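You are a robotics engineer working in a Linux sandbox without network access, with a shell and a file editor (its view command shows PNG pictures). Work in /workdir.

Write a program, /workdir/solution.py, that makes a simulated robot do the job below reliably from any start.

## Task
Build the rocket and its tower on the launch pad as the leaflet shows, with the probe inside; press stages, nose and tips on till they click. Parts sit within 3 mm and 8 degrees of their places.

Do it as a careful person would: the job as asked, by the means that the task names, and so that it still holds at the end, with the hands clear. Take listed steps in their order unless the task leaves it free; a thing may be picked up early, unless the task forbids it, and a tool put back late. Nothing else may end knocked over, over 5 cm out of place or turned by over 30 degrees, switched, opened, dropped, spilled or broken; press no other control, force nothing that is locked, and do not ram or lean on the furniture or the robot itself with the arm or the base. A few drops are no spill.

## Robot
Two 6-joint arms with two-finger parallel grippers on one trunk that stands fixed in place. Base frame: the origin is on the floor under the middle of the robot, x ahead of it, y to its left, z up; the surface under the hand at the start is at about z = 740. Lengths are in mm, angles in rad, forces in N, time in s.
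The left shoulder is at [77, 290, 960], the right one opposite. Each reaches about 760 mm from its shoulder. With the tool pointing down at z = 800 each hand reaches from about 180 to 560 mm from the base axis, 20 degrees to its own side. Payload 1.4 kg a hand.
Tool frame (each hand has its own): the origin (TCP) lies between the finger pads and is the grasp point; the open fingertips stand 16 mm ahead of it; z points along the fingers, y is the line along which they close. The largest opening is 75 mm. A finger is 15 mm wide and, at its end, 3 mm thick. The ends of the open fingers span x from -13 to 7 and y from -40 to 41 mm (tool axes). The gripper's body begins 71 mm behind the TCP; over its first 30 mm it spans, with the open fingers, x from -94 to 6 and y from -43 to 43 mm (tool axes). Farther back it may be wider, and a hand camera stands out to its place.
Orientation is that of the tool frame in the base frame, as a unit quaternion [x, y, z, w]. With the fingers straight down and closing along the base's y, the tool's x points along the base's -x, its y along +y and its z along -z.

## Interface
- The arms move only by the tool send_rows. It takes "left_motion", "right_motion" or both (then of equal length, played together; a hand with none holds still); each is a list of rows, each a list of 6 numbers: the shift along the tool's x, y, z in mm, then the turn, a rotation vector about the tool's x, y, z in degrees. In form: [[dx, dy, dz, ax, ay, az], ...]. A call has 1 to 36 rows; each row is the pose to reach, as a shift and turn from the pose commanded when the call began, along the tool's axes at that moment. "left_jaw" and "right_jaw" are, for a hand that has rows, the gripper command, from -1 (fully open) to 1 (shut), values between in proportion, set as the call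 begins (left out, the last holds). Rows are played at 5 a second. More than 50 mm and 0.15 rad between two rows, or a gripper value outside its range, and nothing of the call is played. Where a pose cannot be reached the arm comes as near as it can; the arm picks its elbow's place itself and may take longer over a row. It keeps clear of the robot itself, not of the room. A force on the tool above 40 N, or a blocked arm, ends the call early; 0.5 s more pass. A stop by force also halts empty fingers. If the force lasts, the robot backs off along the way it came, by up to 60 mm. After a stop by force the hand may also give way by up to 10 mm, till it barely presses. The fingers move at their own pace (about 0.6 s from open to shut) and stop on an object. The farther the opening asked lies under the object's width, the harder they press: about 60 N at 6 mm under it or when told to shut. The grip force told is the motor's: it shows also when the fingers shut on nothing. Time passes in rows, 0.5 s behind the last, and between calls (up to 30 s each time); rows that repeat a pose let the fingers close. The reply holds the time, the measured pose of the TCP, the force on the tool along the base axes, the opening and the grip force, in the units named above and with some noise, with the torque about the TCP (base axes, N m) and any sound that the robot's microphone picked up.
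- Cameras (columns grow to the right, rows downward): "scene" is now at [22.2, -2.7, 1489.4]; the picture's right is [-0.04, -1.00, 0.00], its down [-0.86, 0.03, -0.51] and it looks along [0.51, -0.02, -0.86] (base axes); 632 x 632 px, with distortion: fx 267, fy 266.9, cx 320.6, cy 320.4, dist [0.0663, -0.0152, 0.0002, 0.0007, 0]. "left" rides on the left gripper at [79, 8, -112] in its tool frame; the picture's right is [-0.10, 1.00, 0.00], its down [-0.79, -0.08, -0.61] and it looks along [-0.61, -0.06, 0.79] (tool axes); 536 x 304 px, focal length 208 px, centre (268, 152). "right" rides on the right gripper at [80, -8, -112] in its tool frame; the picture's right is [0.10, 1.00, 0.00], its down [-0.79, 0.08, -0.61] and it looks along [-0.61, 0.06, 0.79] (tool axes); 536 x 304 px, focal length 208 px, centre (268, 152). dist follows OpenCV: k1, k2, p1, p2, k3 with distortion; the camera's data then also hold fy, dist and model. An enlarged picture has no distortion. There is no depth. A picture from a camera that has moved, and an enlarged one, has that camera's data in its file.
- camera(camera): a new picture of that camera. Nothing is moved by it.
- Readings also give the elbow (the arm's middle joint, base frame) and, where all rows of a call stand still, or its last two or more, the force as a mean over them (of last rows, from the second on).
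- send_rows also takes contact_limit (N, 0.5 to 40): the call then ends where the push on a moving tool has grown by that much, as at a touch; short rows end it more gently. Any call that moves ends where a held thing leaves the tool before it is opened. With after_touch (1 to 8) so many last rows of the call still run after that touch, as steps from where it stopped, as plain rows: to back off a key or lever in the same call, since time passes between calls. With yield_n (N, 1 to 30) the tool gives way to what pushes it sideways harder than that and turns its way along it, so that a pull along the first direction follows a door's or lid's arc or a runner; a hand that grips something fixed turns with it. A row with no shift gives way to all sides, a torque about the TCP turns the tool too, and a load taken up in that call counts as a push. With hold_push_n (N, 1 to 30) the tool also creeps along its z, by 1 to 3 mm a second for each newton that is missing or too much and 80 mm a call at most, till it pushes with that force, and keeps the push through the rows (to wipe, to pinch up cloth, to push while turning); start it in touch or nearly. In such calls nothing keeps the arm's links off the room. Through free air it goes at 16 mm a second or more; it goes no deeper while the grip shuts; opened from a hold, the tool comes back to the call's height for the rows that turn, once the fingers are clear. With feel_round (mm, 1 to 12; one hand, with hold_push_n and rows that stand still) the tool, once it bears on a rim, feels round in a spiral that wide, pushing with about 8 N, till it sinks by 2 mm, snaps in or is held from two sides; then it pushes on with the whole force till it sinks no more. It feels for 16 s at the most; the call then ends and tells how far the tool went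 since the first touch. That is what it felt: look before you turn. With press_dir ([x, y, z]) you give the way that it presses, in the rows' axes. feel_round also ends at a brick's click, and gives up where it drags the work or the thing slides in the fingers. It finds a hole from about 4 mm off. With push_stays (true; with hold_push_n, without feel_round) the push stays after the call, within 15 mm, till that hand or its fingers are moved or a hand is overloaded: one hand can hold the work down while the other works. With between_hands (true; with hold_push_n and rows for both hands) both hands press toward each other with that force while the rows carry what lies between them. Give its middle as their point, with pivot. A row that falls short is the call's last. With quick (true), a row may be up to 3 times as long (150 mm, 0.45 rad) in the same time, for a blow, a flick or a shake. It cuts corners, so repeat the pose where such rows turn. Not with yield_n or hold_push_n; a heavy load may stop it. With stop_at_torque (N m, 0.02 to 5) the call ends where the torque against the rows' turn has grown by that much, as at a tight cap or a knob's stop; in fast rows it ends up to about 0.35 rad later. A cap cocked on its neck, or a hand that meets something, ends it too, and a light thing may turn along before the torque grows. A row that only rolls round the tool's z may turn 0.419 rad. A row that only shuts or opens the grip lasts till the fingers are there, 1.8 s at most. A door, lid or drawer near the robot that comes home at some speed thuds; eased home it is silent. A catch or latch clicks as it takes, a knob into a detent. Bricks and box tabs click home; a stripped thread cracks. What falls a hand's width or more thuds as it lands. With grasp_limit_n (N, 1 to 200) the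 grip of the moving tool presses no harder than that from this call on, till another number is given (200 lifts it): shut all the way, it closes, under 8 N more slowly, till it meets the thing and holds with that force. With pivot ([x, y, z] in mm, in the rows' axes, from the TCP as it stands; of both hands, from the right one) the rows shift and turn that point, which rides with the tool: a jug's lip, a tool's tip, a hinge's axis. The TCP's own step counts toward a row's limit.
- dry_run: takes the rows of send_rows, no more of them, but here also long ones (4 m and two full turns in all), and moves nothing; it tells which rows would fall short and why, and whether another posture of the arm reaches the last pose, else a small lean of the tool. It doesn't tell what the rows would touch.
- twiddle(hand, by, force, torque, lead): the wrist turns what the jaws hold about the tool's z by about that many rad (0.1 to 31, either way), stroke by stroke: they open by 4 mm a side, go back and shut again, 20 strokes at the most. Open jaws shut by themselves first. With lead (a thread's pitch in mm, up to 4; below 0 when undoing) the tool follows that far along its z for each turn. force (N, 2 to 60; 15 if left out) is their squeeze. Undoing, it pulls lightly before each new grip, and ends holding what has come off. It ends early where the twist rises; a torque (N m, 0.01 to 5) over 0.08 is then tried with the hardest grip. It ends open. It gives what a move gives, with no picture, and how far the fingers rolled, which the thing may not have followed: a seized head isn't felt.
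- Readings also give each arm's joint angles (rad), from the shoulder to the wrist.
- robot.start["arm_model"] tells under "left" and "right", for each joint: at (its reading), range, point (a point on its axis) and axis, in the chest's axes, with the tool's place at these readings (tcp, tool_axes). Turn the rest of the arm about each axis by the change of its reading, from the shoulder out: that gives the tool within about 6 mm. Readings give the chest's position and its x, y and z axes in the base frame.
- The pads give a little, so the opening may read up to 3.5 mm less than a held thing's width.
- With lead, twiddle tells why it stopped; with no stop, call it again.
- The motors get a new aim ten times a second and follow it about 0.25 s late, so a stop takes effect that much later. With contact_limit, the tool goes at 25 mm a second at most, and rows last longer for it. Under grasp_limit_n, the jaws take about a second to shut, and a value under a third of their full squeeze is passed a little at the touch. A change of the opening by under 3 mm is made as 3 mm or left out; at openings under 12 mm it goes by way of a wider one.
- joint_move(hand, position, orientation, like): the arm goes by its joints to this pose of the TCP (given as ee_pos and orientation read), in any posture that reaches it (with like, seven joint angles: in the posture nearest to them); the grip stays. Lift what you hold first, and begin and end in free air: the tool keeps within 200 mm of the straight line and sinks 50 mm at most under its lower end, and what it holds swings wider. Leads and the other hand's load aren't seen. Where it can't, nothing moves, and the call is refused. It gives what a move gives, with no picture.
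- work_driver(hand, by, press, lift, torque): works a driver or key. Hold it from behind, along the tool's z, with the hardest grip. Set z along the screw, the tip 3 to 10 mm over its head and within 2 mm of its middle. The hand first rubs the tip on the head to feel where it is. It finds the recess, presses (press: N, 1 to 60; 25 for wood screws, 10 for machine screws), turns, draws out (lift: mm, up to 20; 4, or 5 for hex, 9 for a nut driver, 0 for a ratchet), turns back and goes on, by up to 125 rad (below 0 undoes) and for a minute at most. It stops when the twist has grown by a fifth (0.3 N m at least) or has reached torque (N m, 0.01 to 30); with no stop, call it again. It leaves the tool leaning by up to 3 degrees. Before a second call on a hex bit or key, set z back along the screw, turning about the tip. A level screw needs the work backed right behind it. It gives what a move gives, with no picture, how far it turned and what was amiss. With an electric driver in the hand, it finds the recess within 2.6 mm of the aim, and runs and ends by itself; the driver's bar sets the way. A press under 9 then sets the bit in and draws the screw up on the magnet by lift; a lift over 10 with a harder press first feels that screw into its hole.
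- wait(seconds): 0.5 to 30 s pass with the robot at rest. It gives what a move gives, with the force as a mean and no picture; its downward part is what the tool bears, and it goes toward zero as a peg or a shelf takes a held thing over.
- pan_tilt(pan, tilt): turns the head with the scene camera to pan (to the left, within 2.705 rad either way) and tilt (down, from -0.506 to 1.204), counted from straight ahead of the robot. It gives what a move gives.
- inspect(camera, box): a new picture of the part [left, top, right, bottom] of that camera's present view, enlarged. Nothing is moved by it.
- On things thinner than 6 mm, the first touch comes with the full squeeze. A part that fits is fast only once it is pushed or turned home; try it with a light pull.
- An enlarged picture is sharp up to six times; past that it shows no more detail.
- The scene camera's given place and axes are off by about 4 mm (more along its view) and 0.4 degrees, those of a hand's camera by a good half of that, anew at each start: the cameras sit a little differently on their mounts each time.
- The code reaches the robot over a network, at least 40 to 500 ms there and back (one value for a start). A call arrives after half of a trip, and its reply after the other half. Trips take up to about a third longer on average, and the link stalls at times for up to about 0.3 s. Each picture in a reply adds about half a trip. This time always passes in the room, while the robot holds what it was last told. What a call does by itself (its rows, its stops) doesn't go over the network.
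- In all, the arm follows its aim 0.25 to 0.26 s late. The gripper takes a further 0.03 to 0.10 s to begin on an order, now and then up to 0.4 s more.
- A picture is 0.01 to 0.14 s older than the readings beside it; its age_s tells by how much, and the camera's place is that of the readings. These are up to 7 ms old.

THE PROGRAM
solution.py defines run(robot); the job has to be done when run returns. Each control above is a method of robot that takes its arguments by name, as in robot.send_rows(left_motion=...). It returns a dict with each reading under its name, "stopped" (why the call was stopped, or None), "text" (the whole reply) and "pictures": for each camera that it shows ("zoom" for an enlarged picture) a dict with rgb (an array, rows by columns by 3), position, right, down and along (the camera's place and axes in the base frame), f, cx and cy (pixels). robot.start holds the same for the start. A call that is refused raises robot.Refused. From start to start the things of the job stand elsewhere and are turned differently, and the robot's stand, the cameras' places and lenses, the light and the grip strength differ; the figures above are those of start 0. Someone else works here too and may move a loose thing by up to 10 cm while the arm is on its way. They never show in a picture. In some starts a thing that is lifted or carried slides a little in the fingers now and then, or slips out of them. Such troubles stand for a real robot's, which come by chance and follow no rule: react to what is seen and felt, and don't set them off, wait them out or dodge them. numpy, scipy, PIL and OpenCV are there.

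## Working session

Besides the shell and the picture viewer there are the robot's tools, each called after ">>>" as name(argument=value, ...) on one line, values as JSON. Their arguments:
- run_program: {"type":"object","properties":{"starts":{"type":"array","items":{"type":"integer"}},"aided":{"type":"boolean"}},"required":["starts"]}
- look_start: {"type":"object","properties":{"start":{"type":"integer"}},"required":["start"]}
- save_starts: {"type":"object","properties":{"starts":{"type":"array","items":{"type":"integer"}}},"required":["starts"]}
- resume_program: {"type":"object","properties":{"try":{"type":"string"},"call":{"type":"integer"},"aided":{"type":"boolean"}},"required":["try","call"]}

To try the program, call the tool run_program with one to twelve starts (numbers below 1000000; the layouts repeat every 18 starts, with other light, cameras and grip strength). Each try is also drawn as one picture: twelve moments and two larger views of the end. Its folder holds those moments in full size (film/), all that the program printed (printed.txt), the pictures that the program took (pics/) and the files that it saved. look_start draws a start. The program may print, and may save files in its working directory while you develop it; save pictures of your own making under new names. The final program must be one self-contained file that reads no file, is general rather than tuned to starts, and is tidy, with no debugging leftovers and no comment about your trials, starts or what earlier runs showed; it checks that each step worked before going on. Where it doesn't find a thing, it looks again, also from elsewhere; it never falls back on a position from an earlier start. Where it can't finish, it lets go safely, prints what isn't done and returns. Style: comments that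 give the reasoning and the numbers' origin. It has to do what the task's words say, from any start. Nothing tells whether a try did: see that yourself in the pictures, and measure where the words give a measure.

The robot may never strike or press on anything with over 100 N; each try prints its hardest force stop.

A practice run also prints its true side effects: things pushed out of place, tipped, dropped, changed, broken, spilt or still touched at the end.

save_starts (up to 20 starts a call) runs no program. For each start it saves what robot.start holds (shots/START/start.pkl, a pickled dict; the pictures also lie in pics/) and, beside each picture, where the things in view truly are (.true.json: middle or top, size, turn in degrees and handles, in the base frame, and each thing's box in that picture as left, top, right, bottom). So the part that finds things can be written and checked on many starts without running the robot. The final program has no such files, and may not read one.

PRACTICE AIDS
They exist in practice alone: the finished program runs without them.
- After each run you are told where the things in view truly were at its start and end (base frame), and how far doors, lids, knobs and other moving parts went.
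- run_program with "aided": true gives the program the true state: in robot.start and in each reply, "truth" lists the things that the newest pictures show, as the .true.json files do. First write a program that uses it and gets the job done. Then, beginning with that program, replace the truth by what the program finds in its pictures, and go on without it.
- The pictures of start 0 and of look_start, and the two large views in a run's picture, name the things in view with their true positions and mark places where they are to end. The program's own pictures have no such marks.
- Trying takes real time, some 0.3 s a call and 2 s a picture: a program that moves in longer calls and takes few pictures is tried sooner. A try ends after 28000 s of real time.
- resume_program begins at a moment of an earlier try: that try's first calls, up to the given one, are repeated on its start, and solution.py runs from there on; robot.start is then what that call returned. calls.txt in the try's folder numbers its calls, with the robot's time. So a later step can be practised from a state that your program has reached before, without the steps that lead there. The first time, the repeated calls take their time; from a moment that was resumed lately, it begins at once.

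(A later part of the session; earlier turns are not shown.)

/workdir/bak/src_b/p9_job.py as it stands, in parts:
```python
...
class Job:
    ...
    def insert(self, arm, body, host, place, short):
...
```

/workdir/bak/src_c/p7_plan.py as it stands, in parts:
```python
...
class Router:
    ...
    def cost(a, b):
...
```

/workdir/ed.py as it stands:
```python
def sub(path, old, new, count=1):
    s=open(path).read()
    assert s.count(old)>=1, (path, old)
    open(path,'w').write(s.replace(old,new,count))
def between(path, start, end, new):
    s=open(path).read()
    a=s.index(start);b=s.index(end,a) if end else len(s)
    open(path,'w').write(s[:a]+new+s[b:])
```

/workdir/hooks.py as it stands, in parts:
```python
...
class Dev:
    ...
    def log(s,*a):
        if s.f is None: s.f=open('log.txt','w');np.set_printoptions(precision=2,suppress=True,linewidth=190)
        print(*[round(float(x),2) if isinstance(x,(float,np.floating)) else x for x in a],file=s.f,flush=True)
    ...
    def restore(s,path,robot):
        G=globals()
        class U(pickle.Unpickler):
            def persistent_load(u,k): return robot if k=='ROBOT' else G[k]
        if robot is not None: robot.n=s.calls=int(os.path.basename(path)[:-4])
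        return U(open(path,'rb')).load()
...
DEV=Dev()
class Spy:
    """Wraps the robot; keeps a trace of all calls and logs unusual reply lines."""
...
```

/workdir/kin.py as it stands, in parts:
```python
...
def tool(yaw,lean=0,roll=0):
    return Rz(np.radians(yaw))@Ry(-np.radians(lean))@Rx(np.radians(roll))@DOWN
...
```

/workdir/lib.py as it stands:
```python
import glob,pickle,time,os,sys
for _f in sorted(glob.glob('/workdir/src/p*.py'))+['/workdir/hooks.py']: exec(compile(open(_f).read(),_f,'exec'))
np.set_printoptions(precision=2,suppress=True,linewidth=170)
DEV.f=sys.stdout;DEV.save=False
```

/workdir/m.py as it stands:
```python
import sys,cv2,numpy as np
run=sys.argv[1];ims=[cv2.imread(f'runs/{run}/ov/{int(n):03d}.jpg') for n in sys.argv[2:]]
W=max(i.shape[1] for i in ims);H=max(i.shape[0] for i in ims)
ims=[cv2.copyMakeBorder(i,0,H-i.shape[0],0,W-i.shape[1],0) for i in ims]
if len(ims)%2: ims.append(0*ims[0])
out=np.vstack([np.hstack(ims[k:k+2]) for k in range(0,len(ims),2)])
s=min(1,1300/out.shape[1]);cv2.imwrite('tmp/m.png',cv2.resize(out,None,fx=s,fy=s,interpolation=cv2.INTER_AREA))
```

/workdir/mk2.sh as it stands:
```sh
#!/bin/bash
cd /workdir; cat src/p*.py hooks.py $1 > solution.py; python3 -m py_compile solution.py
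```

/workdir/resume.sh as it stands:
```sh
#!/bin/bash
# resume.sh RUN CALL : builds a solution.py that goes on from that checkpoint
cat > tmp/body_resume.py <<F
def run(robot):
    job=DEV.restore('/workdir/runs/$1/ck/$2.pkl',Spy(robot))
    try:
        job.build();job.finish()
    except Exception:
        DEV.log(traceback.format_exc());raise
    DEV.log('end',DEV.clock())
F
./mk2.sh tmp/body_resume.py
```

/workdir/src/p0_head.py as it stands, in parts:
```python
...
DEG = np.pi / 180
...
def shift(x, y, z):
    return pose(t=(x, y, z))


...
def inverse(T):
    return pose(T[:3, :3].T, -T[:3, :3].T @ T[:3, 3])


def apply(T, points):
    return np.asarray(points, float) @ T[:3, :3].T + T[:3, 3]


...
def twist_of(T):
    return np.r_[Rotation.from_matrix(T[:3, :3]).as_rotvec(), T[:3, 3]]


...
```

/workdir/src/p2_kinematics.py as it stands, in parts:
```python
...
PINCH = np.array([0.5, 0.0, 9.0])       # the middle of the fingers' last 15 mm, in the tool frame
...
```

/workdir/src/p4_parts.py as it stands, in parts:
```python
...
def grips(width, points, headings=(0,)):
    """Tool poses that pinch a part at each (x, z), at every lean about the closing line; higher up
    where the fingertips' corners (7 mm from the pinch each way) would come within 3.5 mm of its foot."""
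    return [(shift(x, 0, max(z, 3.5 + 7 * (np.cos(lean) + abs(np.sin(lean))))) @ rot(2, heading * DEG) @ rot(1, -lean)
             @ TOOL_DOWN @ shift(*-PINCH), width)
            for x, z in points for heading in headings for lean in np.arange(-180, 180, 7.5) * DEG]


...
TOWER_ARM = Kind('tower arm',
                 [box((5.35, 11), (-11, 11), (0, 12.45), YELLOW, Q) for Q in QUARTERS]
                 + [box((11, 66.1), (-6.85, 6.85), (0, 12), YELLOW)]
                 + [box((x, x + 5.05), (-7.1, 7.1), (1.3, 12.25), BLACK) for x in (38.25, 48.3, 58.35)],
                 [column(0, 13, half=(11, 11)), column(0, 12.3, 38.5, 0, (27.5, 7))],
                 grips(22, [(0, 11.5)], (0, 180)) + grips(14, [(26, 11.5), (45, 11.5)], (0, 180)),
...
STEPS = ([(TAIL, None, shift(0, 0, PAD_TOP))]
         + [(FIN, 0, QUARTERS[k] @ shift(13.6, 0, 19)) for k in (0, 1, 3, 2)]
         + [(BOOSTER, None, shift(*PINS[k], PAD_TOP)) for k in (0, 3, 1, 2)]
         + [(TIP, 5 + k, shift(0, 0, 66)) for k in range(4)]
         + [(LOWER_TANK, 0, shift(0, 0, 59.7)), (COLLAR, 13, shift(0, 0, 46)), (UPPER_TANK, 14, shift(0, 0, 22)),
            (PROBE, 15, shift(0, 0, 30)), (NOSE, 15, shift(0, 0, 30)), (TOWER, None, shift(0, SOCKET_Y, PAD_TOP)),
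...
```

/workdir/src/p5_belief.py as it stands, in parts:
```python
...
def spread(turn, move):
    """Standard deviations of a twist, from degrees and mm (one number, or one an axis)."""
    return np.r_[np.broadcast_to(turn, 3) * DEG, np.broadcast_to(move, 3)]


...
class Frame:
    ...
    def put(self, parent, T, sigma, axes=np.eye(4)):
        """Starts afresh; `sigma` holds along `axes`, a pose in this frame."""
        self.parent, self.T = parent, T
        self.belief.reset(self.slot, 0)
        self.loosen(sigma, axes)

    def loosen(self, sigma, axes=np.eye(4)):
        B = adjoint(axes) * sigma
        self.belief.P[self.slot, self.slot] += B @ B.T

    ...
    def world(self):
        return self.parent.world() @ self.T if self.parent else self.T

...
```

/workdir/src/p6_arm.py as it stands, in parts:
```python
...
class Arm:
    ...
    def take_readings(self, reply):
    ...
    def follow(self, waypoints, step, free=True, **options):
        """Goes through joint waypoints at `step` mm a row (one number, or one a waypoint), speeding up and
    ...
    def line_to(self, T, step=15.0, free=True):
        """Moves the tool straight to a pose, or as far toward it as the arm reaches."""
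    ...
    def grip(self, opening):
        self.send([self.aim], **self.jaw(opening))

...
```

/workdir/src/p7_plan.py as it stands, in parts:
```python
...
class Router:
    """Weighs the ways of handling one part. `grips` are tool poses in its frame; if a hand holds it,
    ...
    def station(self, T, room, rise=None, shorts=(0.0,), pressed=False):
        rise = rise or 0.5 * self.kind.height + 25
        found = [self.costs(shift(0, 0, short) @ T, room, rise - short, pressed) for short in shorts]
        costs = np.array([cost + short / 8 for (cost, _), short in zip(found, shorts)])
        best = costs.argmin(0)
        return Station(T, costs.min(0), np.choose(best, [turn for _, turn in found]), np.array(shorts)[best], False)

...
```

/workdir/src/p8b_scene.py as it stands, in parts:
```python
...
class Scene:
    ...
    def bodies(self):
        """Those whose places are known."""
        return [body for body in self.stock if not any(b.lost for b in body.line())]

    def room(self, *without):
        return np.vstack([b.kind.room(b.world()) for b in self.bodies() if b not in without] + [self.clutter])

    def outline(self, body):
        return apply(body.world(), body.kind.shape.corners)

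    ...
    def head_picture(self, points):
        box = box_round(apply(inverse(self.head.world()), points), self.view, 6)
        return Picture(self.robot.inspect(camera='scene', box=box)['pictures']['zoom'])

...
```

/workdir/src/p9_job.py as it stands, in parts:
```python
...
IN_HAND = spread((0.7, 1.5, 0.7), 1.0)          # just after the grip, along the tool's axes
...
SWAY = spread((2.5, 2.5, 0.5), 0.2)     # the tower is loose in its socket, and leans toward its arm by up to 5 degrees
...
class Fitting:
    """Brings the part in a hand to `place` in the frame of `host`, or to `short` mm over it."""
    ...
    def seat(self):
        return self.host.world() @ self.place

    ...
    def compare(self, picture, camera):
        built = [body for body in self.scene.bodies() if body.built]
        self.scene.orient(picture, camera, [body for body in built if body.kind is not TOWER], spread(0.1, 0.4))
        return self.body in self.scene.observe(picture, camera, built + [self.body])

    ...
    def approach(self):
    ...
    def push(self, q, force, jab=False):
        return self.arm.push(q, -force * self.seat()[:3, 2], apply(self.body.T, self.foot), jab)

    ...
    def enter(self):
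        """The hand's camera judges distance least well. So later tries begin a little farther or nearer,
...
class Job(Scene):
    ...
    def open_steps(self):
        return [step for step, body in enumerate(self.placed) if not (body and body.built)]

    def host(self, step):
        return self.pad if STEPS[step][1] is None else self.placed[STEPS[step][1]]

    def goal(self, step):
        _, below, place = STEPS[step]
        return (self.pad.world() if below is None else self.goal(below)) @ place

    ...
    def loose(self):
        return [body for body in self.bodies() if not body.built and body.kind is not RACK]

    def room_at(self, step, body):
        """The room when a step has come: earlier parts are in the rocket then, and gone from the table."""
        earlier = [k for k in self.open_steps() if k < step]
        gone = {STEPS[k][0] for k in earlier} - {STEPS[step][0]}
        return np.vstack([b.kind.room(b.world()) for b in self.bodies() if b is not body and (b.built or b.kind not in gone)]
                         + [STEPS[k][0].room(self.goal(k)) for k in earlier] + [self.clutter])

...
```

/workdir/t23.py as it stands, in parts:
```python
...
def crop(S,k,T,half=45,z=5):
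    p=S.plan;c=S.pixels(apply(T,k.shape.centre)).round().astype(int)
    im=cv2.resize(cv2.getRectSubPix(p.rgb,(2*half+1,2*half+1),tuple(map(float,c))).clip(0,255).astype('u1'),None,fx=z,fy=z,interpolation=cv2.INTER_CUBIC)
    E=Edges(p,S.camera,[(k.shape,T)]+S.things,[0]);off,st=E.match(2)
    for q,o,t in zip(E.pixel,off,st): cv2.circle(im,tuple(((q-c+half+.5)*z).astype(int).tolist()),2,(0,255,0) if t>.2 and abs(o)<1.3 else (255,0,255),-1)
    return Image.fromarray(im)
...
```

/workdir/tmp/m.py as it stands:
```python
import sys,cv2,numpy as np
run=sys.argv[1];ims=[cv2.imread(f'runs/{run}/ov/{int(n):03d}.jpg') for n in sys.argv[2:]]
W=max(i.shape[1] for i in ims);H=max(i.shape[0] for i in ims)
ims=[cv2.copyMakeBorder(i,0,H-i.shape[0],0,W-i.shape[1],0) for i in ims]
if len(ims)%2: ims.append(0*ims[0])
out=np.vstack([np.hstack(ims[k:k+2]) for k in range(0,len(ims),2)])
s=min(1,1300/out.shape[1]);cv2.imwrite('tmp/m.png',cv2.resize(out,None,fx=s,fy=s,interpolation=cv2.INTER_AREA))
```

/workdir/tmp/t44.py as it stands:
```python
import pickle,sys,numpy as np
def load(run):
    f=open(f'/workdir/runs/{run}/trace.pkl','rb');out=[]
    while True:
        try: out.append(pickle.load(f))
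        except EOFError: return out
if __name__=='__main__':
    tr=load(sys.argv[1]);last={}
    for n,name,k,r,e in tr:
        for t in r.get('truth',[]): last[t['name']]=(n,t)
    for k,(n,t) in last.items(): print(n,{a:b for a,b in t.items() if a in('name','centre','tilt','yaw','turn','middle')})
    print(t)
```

>>> resume_program(try="029_start41", call=712, aided=true)

```text
start 41: the program ran to its end; ended at 1224 s after 5 calls; force stops 1, the hardest at 40 N; side effects: none; picture: runs/030_start41/film.png
truly, at the start (base frame, mm): rocket tail middle [683.0, -109.0, 774.0], turned 178.0 degrees; rocket fin middle [381.0, -34.0, 766.0], turned 0.0 degrees; rocket fin middle [381.0, -70.0, 766.0], turned 0.0 degrees; rocket fin middle [381.0, -106.0, 766.0], turned 0.0 degrees; rocket fin middle [381.0, -142.0, 766.0], turned 0.0 degrees; space probe middle [452.0, 137.0, 755.0], turned -102.0 degrees; side booster middle [430.0, -370.0, 777.0], turned -134.0 degrees; side booster middle [411.0, -434.0, 777.0], turned 132.0 degrees; side booster middle [647.0, -247.0, 777.0], turned -112.0 degrees; launch tower middle [631.0, 95.0, 817.0], turned -73.0 degrees; tower arm middle [495.0, -320.0, 746.0], turned -7.0 degrees; lower tank middle [568.0, 262.0, 767.0], turned 72.0 degrees; tapered collar middle [555.0, 60.0, 755.0], turned 1.0 degrees; upper tank middle [458.0, 57.0, 759.0], turned 10.0 degrees; nose cone middle [398.0, 223.0, 758.0], turned -156.0 degrees; booster tip middle [409.0, -253.0, 754.0], turned -68.0 degrees
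truly, at the end (base frame, mm): rocket tail middle [560.0, -119.0, 787.0], turned 180.0 degrees; rocket fin middle [597.0, -119.0, 791.0], turned 0.0 degrees; rocket fin middle [560.0, -83.0, 791.0], turned 90.0 degrees; rocket fin middle [524.0, -119.0, 791.0], turned 180.0 degrees; space probe middle [561.0, -119.0, 926.0], turned -132.0 degrees; side booster middle [593.0, -86.0, 790.0], turned -59.0 degrees; side booster middle [594.0, -152.0, 790.0], turned 141.0 degrees; side booster middle [527.0, -152.0, 790.0], turned 33.0 degrees; side booster middle [527.0, -85.0, 790.0], turned -135.0 degrees; launch tower middle [566.0, -29.0, 831.0], turned -90.0 degrees; tower arm middle [600.0, -29.0, 896.0], turned 0.0 degrees; lower tank middle [560.0, -119.0, 840.0], turned 40.0 degrees; tapered collar middle [560.0, -119.0, 874.0], turned 23.0 degrees; upper tank middle [560.0, -119.0, 899.0], turned -34.0 degrees; nose cone middle [560.0, -119.0, 939.0], turned 142.0 degrees; booster tip middle [527.0, -152.0, 833.0], turned 35.0 degrees
Setback: no way is found to fit the tower arm
Setback: no way is found to fit the tower arm
Setback: no way is found to fit the tower arm
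Setback: no way is found to fit the tower arm
Not done: tower arm
```

```bash
cd /workdir; cat runs/030_start41/log.txt | cut -c1-160 | head -20; cat > tmp/t47.py <<'EOF'
import sys;sys.path.insert(0,'/workdir')
from lib import *
job=DEV.restore(sys.argv[1],None)
body=[b for b in job.loose() if b.kind is TOWER_ARM][0]
print('goal',job.goal(19)[:3,3],'host-based',(job.host(19).world()@STEPS[19][2])[:3,3],'body',body.world()[:3,3],body.doubts,body.lost,'moves',job.moves[19])
print('tower',job.host(19).world()[:3])
R=Router(job.arms,TOWER_ARM,job.troubles);room=job.room(body)
for name,st,T in (('seat',R.seat(job.goal(19),job.room_at(19,body)),job.goal(19)),('start',R.station(body.world(),room),body.world())):
    print(name)
    for i in range(2):
        for g in np.argsort(st.cost[i])[:8]:
            if np.isfinite(st.cost[i,g]):
                G=R.grips[g];tool=T@G
                print(' ',i,g,'cost %.1f'%st.cost[i,g],'pinch',apply(G,PINCH),'lean %.0f'%np.degrees(np.arctan2(-tool[2,0],-tool[2,2])))
EOF
OMP_NUM_THREADS=1 timeout 300 python3 tmp/t47.py runs/029_start41/ck/712.pkl
```

```text
!! SETBACK no way is found to fit the tower arm
      pic 1 tipp:17/1.00/0.2 collr:18/1.00/0.2 uppek:83/0.99/0.7 nosee:87/0.85/0.3 tower:54/0.99/0.6 towem:225/0.89/0.9
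      pic err tower arm [10.28 -8.93 -1.07] tilt 9.07 9
!! SETBACK no way is found to fit the tower arm
      pic 2 tipp:18/1.00/0.1 collr:19/1.00/0.2 uppek:84/0.75/0.7 nosee:87/0.84/0.8 tower:60/0.99/0.3 towem:225/0.87/0.2
      pic err tower arm [10.29 -8.86 -1.07] tilt 9.06 9
!! SETBACK no way is found to fit the tower arm
      pic 3 tipp:19/0.95/0.1 collr:21/1.00/0.2 uppek:85/0.92/0.9 nosee:87/0.89/0.5 tower:60/0.99/0.1 towem:225/0.88/0.3
      pic err tower arm [10.31 -8.78 -1.06] tilt 9.05 9
!! SETBACK no way is found to fit the tower arm
    travel 64 [ 54  81 122 172 174 174 174 174 174 174 174 174 174 174 174 174 174 174 174 174 174 174 174 174 174 174 174 174 174 174 174 146]
end 1255
goal [568.78 -36.59 892.38] host-based [582.06 -37.75 891.83] body [582.   -37.96 892.98] 0 False moves 2
tower [[  1.     0.01   0.09 568.8 ]
 [ -0.01   1.    -0.01 -36.61]
 [ -0.09   0.01   1.   752.47]]
seat
start
  0 31 cost 1.5 pinch [ 0.    0.   12.65] lean 58
  0 30 cost 1.7 pinch [ 0.    0.   13.06] lean 51
  0 32 cost 1.9 pinch [ 0.    0.   12.07] lean 66
  0 179 cost 2.2 pinch [45.    0.   12.07] lean 66
  0 33 cost 2.5 pinch [ 0.   0.  11.5] lean 73
  0 178 cost 2.6 pinch [45.    0.   12.65] lean 58
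  0 34 cost 3.2 pinch [ 0.   0.  11.5] lean 81
  0 35 cost 4.1 pinch [ 0.   0.  11.5] lean 88
  1 29 cost 0.8 pinch [ 0.    0.   13.31] lean 43
  1 30 cost 0.9 pinch [ 0.    0.   13.06] lean 51
  1 177 cost 1.0 pinch [45.    0.   13.06] lean 51
  1 118 cost 1.2 pinch [26.    0.   13.31] lean 43
  1 31 cost 1.3 pinch [ 0.    0.   12.65] lean 58
  1 178 cost 1.4 pinch [45.    0.   12.65] lean 58
  1 32 cost 1.8 pinch [ 0.    0.   12.07] lean 66
  1 179 cost 2.0 pinch [45.    0.   12.07] lean 66
```

```bash
cd /workdir && cat > tmp/e.py <<'EOF'
import sys;sys.path.insert(0,'/workdir')
from ed import *
J='/workdir/src/p9_job.py'
between(J,"    def room_at(self, step, body):","    # -- choosing --",'''    def room_at(self, step, body):
        """The room when a step has come: earlier parts are in their places then, and gone from the table."""
        to_do = self.open_steps()
        gone = {STEPS[k][0] for k in to_do if k < step} - {STEPS[step][0]}
        others = [b for b in self.bodies() if b is not body and b.kind not in gone and not (b.built and b.parent)]
        return np.vstack([b.kind.room(b.world()) for b in others] + [self.clutter]
                         + [kind.room(self.goal(k)) for k, (kind, _, _) in enumerate(STEPS) if k < step or k not in to_do])

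''')
EOF
python3 tmp/e.py; OMP_NUM_THREADS=1 timeout 300 python3 tmp/t47.py runs/029_start41/ck/712.pkl | sed -n 5,13p;  ./resume.sh 029_start41 712
```

```text
seat
  0 31 cost 3.2 pinch [ 0.    0.   12.65] lean 68
  0 32 cost 3.4 pinch [ 0.    0.   12.07] lean 75
  0 179 cost 3.6 pinch [45.    0.   12.07] lean 75
  0 33 cost 4.4 pinch [ 0.   0.  11.5] lean 83
  0 34 cost 5.4 pinch [ 0.   0.  11.5] lean 90
  0 35 cost 6.8 pinch [ 0.   0.  11.5] lean 98
start
  0 31 cost 1.5 pinch [ 0.    0.   12.65] lean 58
```

>>> resume_program(try="029_start41", call=712, aided=true)

```text
start 41: the program ran to its end; ended at 1282 s after 43 calls; force stops 0; side effects: none; picture: runs/031_start41/film.png
truly, at the start (base frame, mm): rocket tail middle [683.0, -109.0, 774.0], turned 178.0 degrees; rocket fin middle [381.0, -34.0, 766.0], turned 0.0 degrees; rocket fin middle [381.0, -70.0, 766.0], turned 0.0 degrees; rocket fin middle [381.0, -106.0, 766.0], turned 0.0 degrees; rocket fin middle [381.0, -142.0, 766.0], turned 0.0 degrees; space probe middle [452.0, 137.0, 755.0], turned -102.0 degrees; side booster middle [430.0, -370.0, 777.0], turned -134.0 degrees; side booster middle [411.0, -434.0, 777.0], turned 132.0 degrees; side booster middle [647.0, -247.0, 777.0], turned -112.0 degrees; launch tower middle [631.0, 95.0, 817.0], turned -73.0 degrees; tower arm middle [495.0, -320.0, 746.0], turned -7.0 degrees; lower tank middle [568.0, 262.0, 767.0], turned 72.0 degrees; tapered collar middle [555.0, 60.0, 755.0], turned 1.0 degrees; upper tank middle [458.0, 57.0, 759.0], turned 10.0 degrees; nose cone middle [398.0, 223.0, 758.0], turned -156.0 degrees; booster tip middle [409.0, -253.0, 754.0], turned -68.0 degrees
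truly, at the end (base frame, mm): rocket tail middle [560.0, -119.0, 787.0], turned 180.0 degrees; rocket fin middle [560.0, -83.0, 791.0], turned 90.0 degrees; rocket fin middle [524.0, -119.0, 791.0], turned 180.0 degrees; side booster middle [593.0, -86.0, 790.0], turned -59.0 degrees; side booster middle [594.0, -152.0, 790.0], turned 141.0 degrees; side booster middle [527.0, -152.0, 790.0], turned 33.0 degrees; side booster middle [527.0, -85.0, 790.0], turned -135.0 degrees; launch tower middle [560.0, -31.0, 830.0], turned -90.0 degrees; tower arm middle [560.0, -61.0, 898.0], turned -90.0 degrees; lower tank middle [560.0, -119.0, 840.0], turned 40.0 degrees; tapered collar middle [560.0, -119.0, 874.0], turned 23.0 degrees; upper tank middle [560.0, -119.0, 899.0], turned -34.0 degrees; nose cone middle [560.0, -119.0, 939.0], turned 142.0 degrees; booster tip middle [527.0, -152.0, 833.0], turned 35.0 degrees; booster tip middle [594.0, -153.0, 834.0], turned 84.0 degrees; booster tip middle [527.0, -85.0, 833.0], turned 102.0 degrees
The rocket and its tower are built.
```

```bash
cd /workdir && grep -v "travel" runs/031_start41/log.txt | sed 's/\(pic [0-9]*\) .*\(tower:.*\)/\1 \2/' | cut -c1-130 | grep -v "hover.*False"; python3 m.py 031_start41 5 6 7 8
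```

```text
== step 19 pick tower arm left cost 4.7 lean 58 at [577. -38. 911.] seat short 0 t 0 call 712
      pic orient 427 0.84 [ 0.11 -0.08  0.09  0.2   0.14 -0.77]
      pic 1 tower:75/0.93/1.1 towem:86/0.56/0.5
      pic err tower arm [ 9.98 -8.82 -1.08] tilt 9.11 9
      pic 2 tower:63/0.61/1.0 towem:125/0.81/0.9
      pic err tower arm [ 9.33 -8.71 -0.86] tilt 9.19 9
  gripped 21.3 after 3 [-0.06  0.31 -0.11 -0.22  1.63 -0.82]
      pic 3 towem:249/0.60/1.0
      pic err tower arm [ 9.12 -8.8   0.17] tilt 9.55 9
  lifted True [-0.06  0.57  0.07 -0.49  0.19 -0.48] 21.3
== step 19 deliver tower arm left cost 3.22 lean 68 at [569. -29. 909.] seat short 0 t 25 call 726
      pic orient 268 0.81 [ 0.07  0.14  0.18  2.16  0.03 -1.41]
      pic 4 tower:94/0.95/0.8 towem:113/0.86/0.2
      pic err tower arm [ 10.62 -10.32   0.21] tilt 1.03 2
      pic orient 1441 0.81 [-0.18 -0.02  0.    0.2  -3.06 -0.46]
      pic 5 tower:215/0.77/0.6 towem:191/0.91/2.1
      pic err tower arm [10.96 -8.26  0.07] tilt 1.02 2
      pic orient 251 0.91 [ 0.03  0.04  0.02  0.18  0.01 -0.23]
      pic 6 tower:186/0.77/0.4 towem:199/0.91/0.4
      pic err tower arm [10.57 -8.48  0.28] tilt 0.98 2
      pic orient 1442 0.83 [-0.02 -0.   -0.    0.02 -0.35 -0.13]
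      pic 7 tower:228/0.67/1.0 towem:195/0.83/0.8
      pic err tower arm [10.01 -8.36  0.27] tilt 0.94 0
      pic orient 422 0.96 [ 0.02  0.04  0.01  0.26 -0.08 -0.56]
      pic 8 tower:201/0.80/0.7 towem:216/0.87/0.7
      pic err tower arm [ 9.45 -8.24  0.51] tilt 0.93 0
    hover [-0.79 -0.9  -0.56  1.38 -4.47] 8.13 True
      pic orient 1444 0.86 [ 0.   -0.   -0.    0.05 -0.   -0.09]
      pic 9 tower:237/0.71/0.9 towem:201/0.75/0.5
      pic err tower arm [ 9.6  -7.52 -0.02] tilt 0.65 1
      pic orient 348 0.95 [ 0.02  0.02 -0.03 -0.01 -0.25 -0.36]
      pic 10 tower:118/0.10/0.2 towem:205/0.84/0.4
      pic err tower arm [ 9.22 -7.5   0.07] tilt 0.64 1
    hover [ 0.74  0.05  0.1  -0.11  0.16] 3.99 True
    landed [ 0.58 -0.65  9.74] [-0.32 -0.56 -0.1 ] F [2.6, -0.6, -0.8]
    slide 4 [-1.64 -0.68  0.58] [-0.5   0.31  0.52] F [2.0, -1.1, 2.6]
      pic orient 1441 0.87 [ 0.   -0.   -0.    0.01  0.02 -0.08]
      pic 11 tower:195/0.80/1.1 towem:200/0.83/0.4
      pic err tower arm [ 9.39 -7.7   0.21] tilt 0.96 0
      pic orient 165 0.82 [ 0.03  0.03  0.01  0.13 -0.32 -0.2 ]
      pic 12 tower:73/0.68/5.2 towem:120/0.72/0.2
      pic err tower arm [ 9.24 -7.12  0.5 ] tilt 0.99 0
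    slid [-1.06  3.13  0.95] [-1.72  0.73  0.56] F [-2.6, 0.6, 0.9]
      pic 13 tower:40/0.87/1.6 towem:118/0.60/0.8
      pic err tower arm [11.2  -7.28 -0.01] tilt 4.4 6
    left [ 0.01 -0.19  1.3 ] [0.51 3.07 0.73] F [-2.7, 0.3, -0.6]
end 102
```

View /workdir/tmp/m.png

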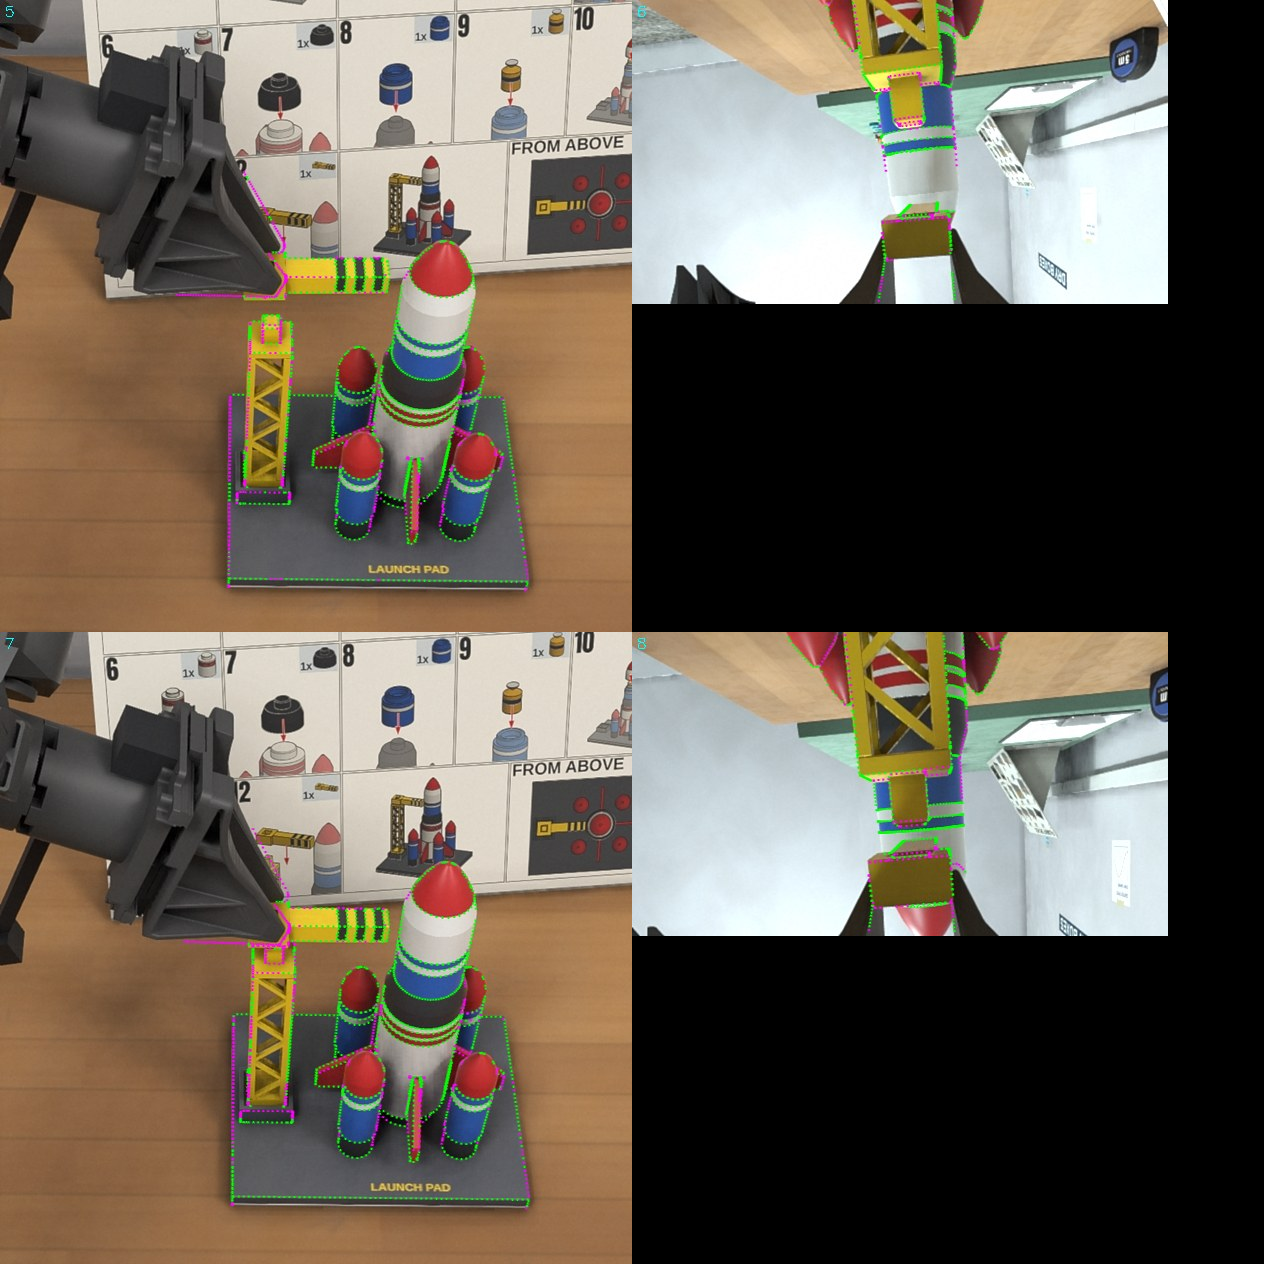

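```bash
cd /workdir && cat > tmp/t48.py <<'EOF'
import sys;sys.path.insert(0,'/workdir/tmp')
from t44 import load
for run in sys.argv[1:]:
    tr=load(run);last=None;print(run)
    for n,name,k,r,e in tr[-14:]:
        s=[(t['centre'],t['tilt']) for t in r.get('truth',[]) if 'tower' in t['name']]
        if name=='send_rows': print(n,r.get('clock'),r.get('left_gripper_width'),r.get('left_ee_pos'),s if s!=last else '')
        last=s
EOF
python3 tmp/t48.py 029_start49 029_start38 031_start41
```

```text
029_start49
803 1339.4 12.9 [560.9, 81.4, 943.8] [([560.0, 121.0, 830.0], 0), ([561.0, 93.0, 920.0], 1)]
804 1340.7 12.9 [557.9, 81.7, 940.7] [([560.0, 121.0, 830.0], 0), ([558.0, 93.0, 917.0], 0)]
805 1341.8 12.9 [561.4, 80.9, 943.7] [([560.0, 121.0, 830.0], 0), ([562.0, 92.0, 920.0], 1)]
806 1343.0 12.9 [559.9, 80.9, 939.4] [([560.0, 121.0, 830.0], 0), ([560.0, 93.0, 915.0], 0)]
807 1344.6 12.9 [559.1, 81.1, 925.0] [([559.0, 121.0, 830.0], 1), ([558.0, 93.0, 902.0], 2)]
808 1346.6 12.9 [563.0, 80.9, 921.9] [([561.0, 120.0, 830.0], 1), ([562.0, 92.0, 899.0], 1)]
809 1348.3 12.9 [562.3, 80.9, 922.5] [([561.0, 120.0, 830.0], 1), ([562.0, 92.0, 900.0], 1)]
811 1350.7 12.9 [562.5, 81.4, 923.1] [([561.0, 120.0, 830.0], 1), ([562.0, 93.0, 900.0], 1)]
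812 1351.7 40.0 [562.3, 81.1, 923.0] [([560.0, 121.0, 830.0], 0), ([560.0, 93.0, 898.0], 5)]
813 1353.3 40.0 [565.7, 82.4, 944.5] 
815 1361.6 40.0 [321.3, 594.9, 1215.6] 
816 1366.6 40.0 [145.6, 527.8, 1038.6] 
029_start38
812 1445.3 12.9 [556.7, 27.2, 927.7] [([558.0, 72.0, 830.0], 1), ([555.0, 45.0, 911.0], 1)]
813 1446.9 12.9 [557.4, 26.9, 929.6] [([560.0, 71.0, 830.0], 0), ([557.0, 44.0, 913.0], 1)]
814 1448.4 12.9 [557.8, 26.5, 931.4] [([560.0, 71.0, 830.0], 0), ([557.0, 44.0, 915.0], 1)]
815 1449.7 12.9 [557.9, 26.7, 928.1] [([560.0, 71.0, 830.0], 1), ([557.0, 44.0, 912.0], 1)]
816 1451.5 12.9 [558.2, 28.4, 915.3] [([559.0, 71.0, 830.0], 1), ([557.0, 45.0, 900.0], 1)]
817 1453.0 12.9 [561.6, 27.3, 914.5] [([561.0, 71.0, 830.0], 0), ([560.0, 43.0, 899.0], 0)]
818 1454.7 12.9 [561.5, 27.0, 915.2] 
820 1457.3 12.9 [561.3, 27.3, 917.3] [([560.0, 71.0, 830.0], 0), ([560.0, 43.0, 901.0], 1)]
821 1458.4 39.9 [561.2, 27.4, 917.2] [([560.0, 69.0, 830.0], 1), ([560.0, 40.0, 898.0], 6)]
822 1460.0 39.9 [563.3, 27.9, 940.7] 
824 1468.7 39.9 [338.0, 579.3, 1222.6] 
825 1473.8 39.9 [146.7, 526.6, 1036.6] 
031_start41
742 1255.4 21.3 [572.9, -26.9, 919.4] [([560.0, -29.0, 830.0], 0), ([561.0, -58.0, 917.0], 1)]
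745 1258.3 21.3 [571.7, -27.0, 911.0] [([560.0, -29.0, 830.0], 0), ([560.0, -57.0, 909.0], 1)]
746 1260.5 21.3 [571.2, -24.1, 901.4] [([561.0, -29.0, 830.0], 0), ([561.0, -55.0, 900.0], 0)]
747 1262.2 21.3 [572.4, -24.5, 901.8] [([561.0, -29.0, 830.0], 0), ([561.0, -56.0, 899.0], 0)]
750 1265.4 21.3 [572.5, -24.5, 902.2] [([561.0, -29.0, 830.0], 0), ([561.0, -56.0, 900.0], 0)]
751 1266.4 48.2 [572.3, -24.4, 902.2] [([560.0, -31.0, 830.0], 2), ([560.0, -61.0, 898.0], 6)]
752 1268.3 48.2 [572.8, -22.6, 908.7] 
754 1276.9 48.2 [361.1, 549.0, 1231.2] 
755 1282.1 48.2 [146.3, 525.8, 1037.7] 
```

```bash
cd /workdir && tail -3 runs/031_start41/calls.txt | cut -c1-100; ls runs/031_start41/ck; cat > tmp/body_x.py <<'EOF'
def tower_lean(job,fit):
    tower=fit.host;tower.loosen(SWAY);fit.body.loosen(spread(1,0.7))
    fit.compare(job.head_picture(job.outline(tower)),job.head)
    t=twist_of(inverse(STEPS[18][2])@tower.T)
    tr=[(x['centre'],x['tilt']) for x in job.robot.truth if 'tower' in x['name']]
    return t[0]/DEG,t[1]/DEG,t[4],tr
def run(robot):
    job=DEV.restore('/workdir/runs/031_start41/ck/726.pkl',Spy(robot))
    arm=job.arms[0];body=arm.held;DEV.save=False
    fit=Fitting(job,arm,job.host(19),STEPS[19][2],0)
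    fit.approach();fit.enter();fit.push(arm.q,0)
    def show(what):
        l=tower_lean(job,fit);DEV.log('XX',what,'lean %.2f side %.2f foot %.2f'%l[:3],l[3]);return l[0]
    def let_go():
        body.put(fit.host,inverse(fit.host.world())@body.world()@np.eye(4),spread(3,2));arm.held=None
        arm.grip(34);job.robot.wait(seconds=2);return show('released')
    def take():
        arm.grip(0);body.put(arm,inverse(arm.world())@body.world(),IN_HAND);arm.held=body
    def set_lean(target):
        for k in range(4):
            now=show('  held')
            if abs(now-target)<0.25: break
            arm.line_to(shift(0,(now-target)*DEG*146,0)@arm.world(),4.0,free=False)
    for pre,target in ((None,0),(None,0),(None,-0.5),(None,-1),(None,0.5),(-3.5,0),(None,-0.5),(None,0.5),(None,-1.5),(None,0.9)):
        DEV.log('XX trial',pre,target)
        if pre: set_lean(pre)
        set_lean(target);let_go();take()
    let_go()
EOF
./mk2.sh tmp/body_x.py
```

```text
753 1268.4 s inspect
754 1276.9 s send_rows
755 1282.1 s send_rows
712.pkl
726.pkl
```

>>> resume_program(try="031_start41", call=726, aided=true)

```text
start 41: the program ran to its end; ended at 1423 s after 156 calls; force stops 0; side effects: none; picture: runs/032_start41/film.png
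truly, at the start (base frame, mm): rocket tail middle [683.0, -109.0, 774.0], turned 178.0 degrees; rocket fin middle [381.0, -34.0, 766.0], turned 0.0 degrees; rocket fin middle [381.0, -70.0, 766.0], turned 0.0 degrees; rocket fin middle [381.0, -106.0, 766.0], turned 0.0 degrees; rocket fin middle [381.0, -142.0, 766.0], turned 0.0 degrees; space probe middle [452.0, 137.0, 755.0], turned -102.0 degrees; side booster middle [430.0, -370.0, 777.0], turned -134.0 degrees; side booster middle [411.0, -434.0, 777.0], turned 132.0 degrees; side booster middle [647.0, -247.0, 777.0], turned -112.0 degrees; launch tower middle [631.0, 95.0, 817.0], turned -73.0 degrees; tower arm middle [495.0, -320.0, 746.0], turned -7.0 degrees; lower tank middle [568.0, 262.0, 767.0], turned 72.0 degrees; tapered collar middle [555.0, 60.0, 755.0], turned 1.0 degrees; upper tank middle [458.0, 57.0, 759.0], turned 10.0 degrees; nose cone middle [398.0, 223.0, 758.0], turned -156.0 degrees; booster tip middle [409.0, -253.0, 754.0], turned -68.0 degrees
truly, at the end (base frame, mm): rocket tail middle [560.0, -119.0, 787.0], turned 180.0 degrees; rocket fin middle [560.0, -83.0, 791.0], turned 90.0 degrees; rocket fin middle [524.0, -119.0, 791.0], turned 180.0 degrees; rocket fin middle [560.0, -155.0, 791.0], turned -90.0 degrees; side booster middle [593.0, -86.0, 790.0], turned -59.0 degrees; side booster middle [594.0, -152.0, 790.0], turned 141.0 degrees; side booster middle [527.0, -152.0, 790.0], turned 33.0 degrees; side booster middle [527.0, -85.0, 790.0], turned -135.0 degrees; launch tower middle [560.0, -31.0, 830.0], turned -90.0 degrees; tower arm middle [560.0, -61.0, 898.0], turned -90.0 degrees; lower tank middle [560.0, -119.0, 840.0], turned 40.0 degrees; tapered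 collar middle [560.0, -119.0, 874.0], turned 23.0 degrees; upper tank middle [560.0, -119.0, 899.0], turned -34.0 degrees; nose cone middle [560.0, -119.0, 939.0], turned 142.0 degrees; booster tip middle [527.0, -152.0, 833.0], turned 35.0 degrees; booster tip middle [594.0, -152.0, 834.0], turned 84.0 degrees
```

```bash
cd /workdir; grep "XX" runs/032_start41/log.txt | sed 's/\.0,/,/g;s/\.0\]/]/g' | awk '/held/{last=$0;next} {if(last)print last; last="";print}' | cut -c1-130
```

```text
XX trial None 0
XX   held lean -0.41 side -7.21 foot 0.19 [([561, -28, 830], 1), ([563, -55, 900], 1)]
XX released lean 1.07 side -9.38 foot 0.16 [([560, -31, 830], 2), ([561, -61, 898], 6)]
XX trial None 0
XX   held lean 0.63 side -7.11 foot 0.02 [([561, -30, 830], 1), ([562, -59, 899], 6)]
XX released lean 1.06 side -9.77 foot 0.00 [([560, -31, 830], 2), ([560, -61, 898], 6)]
XX trial None -0.5
XX   held lean 0.57 side -9.01 foot -0.11 [([559, -30, 830], 1), ([557, -59, 898], 6)]
XX released lean 1.03 side -11.01 foot -0.11 [([560, -31, 830], 2), ([560, -61, 898], 6)]
XX trial None -1
XX   held lean 0.08 side -11.47 foot -0.17 [([558, -29, 831], 2), ([554, -57, 899], 5)]
XX released lean 1.08 side -11.86 foot -0.14 [([560, -31, 830], 2), ([560, -61, 898], 6)]
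XX trial None 0.5
XX   held lean 0.90 side -12.88 foot -0.17 [([556, -31, 831], 4), ([551, -59, 898], 6)]
XX released lean 1.20 side -14.79 foot -0.10 [([559, -31, 830], 2), ([558, -61, 898], 6)]
XX trial -3.5 0
XX   held lean -0.54 side -8.85 foot 0.28 [([555, -28, 831], 4), ([550, -55, 902], 6)]
XX released lean 1.18 side -5.57 foot 0.20 [([560, -31, 830], 2), ([560, -61, 898], 6)]
XX trial None -0.5
XX   held lean 1.33 side -1.04 foot -0.14 [([560, -31, 830], 2), ([560, -61, 898], 6)]
XX released lean 1.40 side -1.04 foot -0.20 [([560, -31, 830], 2), ([560, -61, 898], 6)]
XX trial None 0.5
XX   held lean 1.31 side -1.02 foot -0.32 [([560, -31, 830], 2), ([560, -61, 898], 6)]
XX released lean 1.32 side -1.02 foot -0.34 [([560, -31, 830], 2), ([560, -61, 898], 6)]
XX trial None -1.5
XX   held lean 1.29 side -0.81 foot -0.38 [([560, -31, 830], 2), ([560, -61, 898], 6)]
XX released lean 1.43 side -0.98 foot -0.37 [([560, -31, 830], 2), ([560, -61, 898], 6)]
XX trial None 0.9
XX   held lean 1.21 side -1.26 foot -0.45 [([560, -31, 830], 2), ([560, -61, 898], 6)]
XX released lean 1.25 side -0.96 foot -0.45 [([560, -31, 830], 2), ([560, -61, 898], 6)]
XX released lean 1.24 side -1.01 foot -0.44 [([560, -31, 830], 2), ([560, -61, 898], 6)]
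```

```bash
cd /workdir && python3 -c "
from PIL import Image
im=Image.open('runs/029_start38/film.png');print(im.size)
w,h=im.size;im.crop((0,h-int(w/2*0.8),w,h)).save('tmp/f.png')"; ls runs/029_start38/film | head -20; grep "XX" runs/032_start41/log.txt | sed 's/\.0,/,/g;s/\.0\]/]/g' | sed -n '/trial -3.5/,/released/p' | cut -c1-130
```

```text
(1280, 1000)
00_0s.png
01_68s.png
02_113s.png
03_161s.png
04_230s.png
05_327s.png
06_513s.png
07_713s.png
08_928s.png
09_1087s.png
10_1271s.png
11_1474s.png
XX trial -3.5 0
XX   held lean 0.36 side -14.80 foot -0.19 [([556, -31, 831], 4), ([552, -61, 898], 7)]
XX   held lean 0.23 side -14.13 foot -0.22 [([555, -30, 832], 4), ([549, -58, 899], 7)]
XX   held lean -0.99 side -14.32 foot -0.13 [([554, -28, 832], 5), ([547, -54, 900], 6)]
XX   held lean -1.56 side -13.02 foot -0.04 [([554, -27, 832], 6), ([546, -52, 901], 6)]
XX   held lean -1.69 side -11.24 foot 0.17 [([553, -27, 832], 6), ([545, -52, 901], 6)]
XX   held lean -0.98 side -10.41 foot 0.23 [([555, -28, 831], 4), ([549, -53, 902], 6)]
XX   held lean -0.99 side -9.06 foot 0.24 [([555, -28, 831], 4), ([549, -53, 902], 6)]
XX   held lean -0.54 side -8.85 foot 0.28 [([555, -28, 831], 4), ([550, -55, 902], 6)]
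XX released lean 1.18 side -5.57 foot 0.20 [([560, -31, 830], 2), ([560, -61, 898], 6)]
```

View /workdir/tmp/f.png

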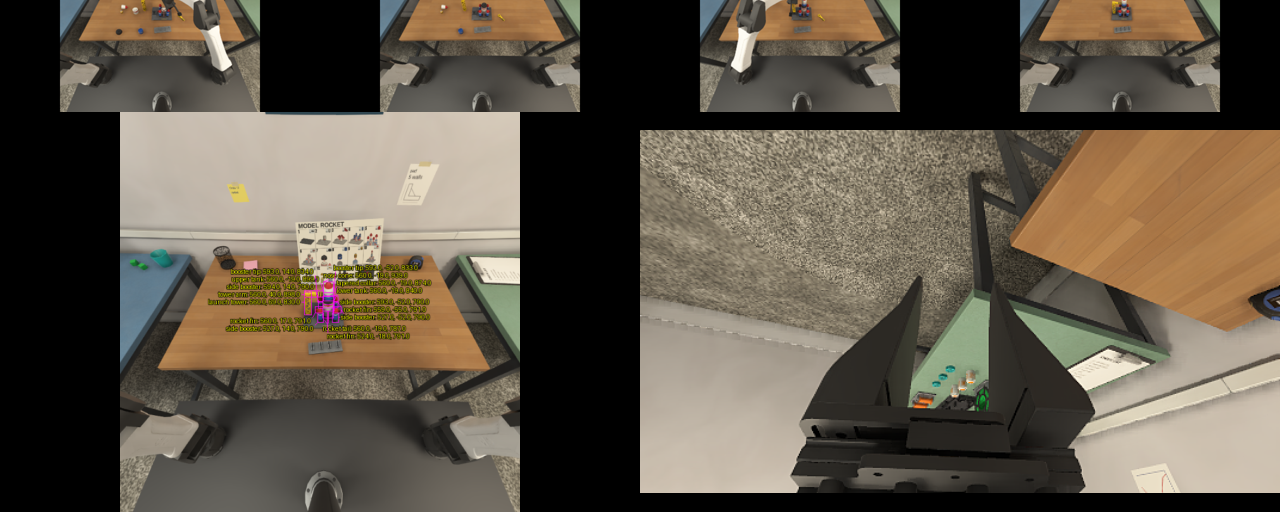

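```bash
cd /workdir && cat > tmp/body_x.py <<'EOF'
def run(robot):
    job=DEV.restore('/workdir/runs/031_start41/ck/726.pkl',Spy(robot))
    arm=job.arms[0];body=arm.held;DEV.save=False
    fit=Fitting(job,arm,job.host(19),STEPS[19][2],0)
    fit.approach();fit.enter();fit.push(arm.q,0)
    job.head_picture(job.outline(fit.host))
    def show(what):
        tr=[(x['centre'],x['tilt']) for x in job.robot.truth if 'tower' in x['name']]
        DEV.log('XX',what,tr,arm.opening,(arm.q-q0)/DEG);return tr[1][0][1]
    q0=arm.q.copy();arm.held=None
    def turn(deg): arm.follow([arm.q+np.eye(6)[0]*deg*DEG],4.0,free=False)
    for pull,target in ((1.8,-56),(1.8,-55),(1.8,-53),(1.8,-50),(1.8,None),(None,-56),(None,-53),(1.8,-57),(1.2,-56),(2.2,-55)):
        DEV.log('XX trial',pull,target)
        y=show('start')
        if pull: turn(pull+(-56.5-y)/500/DEG);y=show('pulled')
        if target:
            for k in range(2):
                if abs(y-target)>0.6: turn((target-y)/500/DEG);y=show('back')
        arm.grip(44);arm.take_readings(job.robot.wait(seconds=3));y=show('RELEASED')
        turn((q0[0]-arm.q[0])/DEG);arm.grip(0)
        if y>-59: turn(-0.6);show('tipped')
        else: pass
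        arm.grip(44);turn((q0[0]-arm.q[0])/DEG);arm.grip(0)
    arm.grip(44)
EOF
./mk2.sh tmp/body_x.py
```

```text
(no output)
```

>>> resume_program(try="031_start41", call=726, aided=true)

```text
start 41: the program ran to its end; ended at 1469 s after 126 calls; force stops 0; side effects: none; picture: runs/033_start41/film.png
truly, at the start (base frame, mm): rocket tail middle [683.0, -109.0, 774.0], turned 178.0 degrees; rocket fin middle [381.0, -34.0, 766.0], turned 0.0 degrees; rocket fin middle [381.0, -70.0, 766.0], turned 0.0 degrees; rocket fin middle [381.0, -106.0, 766.0], turned 0.0 degrees; rocket fin middle [381.0, -142.0, 766.0], turned 0.0 degrees; space probe middle [452.0, 137.0, 755.0], turned -102.0 degrees; side booster middle [430.0, -370.0, 777.0], turned -134.0 degrees; side booster middle [411.0, -434.0, 777.0], turned 132.0 degrees; side booster middle [647.0, -247.0, 777.0], turned -112.0 degrees; launch tower middle [631.0, 95.0, 817.0], turned -73.0 degrees; tower arm middle [495.0, -320.0, 746.0], turned -7.0 degrees; lower tank middle [568.0, 262.0, 767.0], turned 72.0 degrees; tapered collar middle [555.0, 60.0, 755.0], turned 1.0 degrees; upper tank middle [458.0, 57.0, 759.0], turned 10.0 degrees; nose cone middle [398.0, 223.0, 758.0], turned -156.0 degrees; booster tip middle [409.0, -253.0, 754.0], turned -68.0 degrees
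truly, at the end (base frame, mm): rocket tail middle [560.0, -119.0, 787.0], turned 180.0 degrees; rocket fin middle [560.0, -83.0, 791.0], turned 90.0 degrees; rocket fin middle [524.0, -119.0, 791.0], turned 180.0 degrees; rocket fin middle [560.0, -155.0, 791.0], turned -90.0 degrees; side booster middle [593.0, -86.0, 790.0], turned -59.0 degrees; side booster middle [594.0, -152.0, 790.0], turned 141.0 degrees; side booster middle [527.0, -152.0, 790.0], turned 33.0 degrees; side booster middle [527.0, -85.0, 790.0], turned -135.0 degrees; launch tower middle [640.0, -15.0, 765.0], turned -68.0 degrees; tower arm middle [709.0, -13.0, 746.0], turned 66.0 degrees; lower tank middle [560.0, -119.0, 840.0], turned 40.0 degrees; tapered collar middle [560.0, -119.0, 874.0], turned 23.0 degrees; upper tank middle [560.0, -119.0, 899.0], turned -34.0 degrees; nose cone middle [560.0, -119.0, 939.0], turned 142.0 degrees; booster tip middle [527.0, -152.0, 833.0], turned 35.0 degrees; booster tip middle [594.0, -152.0, 834.0], turned 84.0 degrees
```

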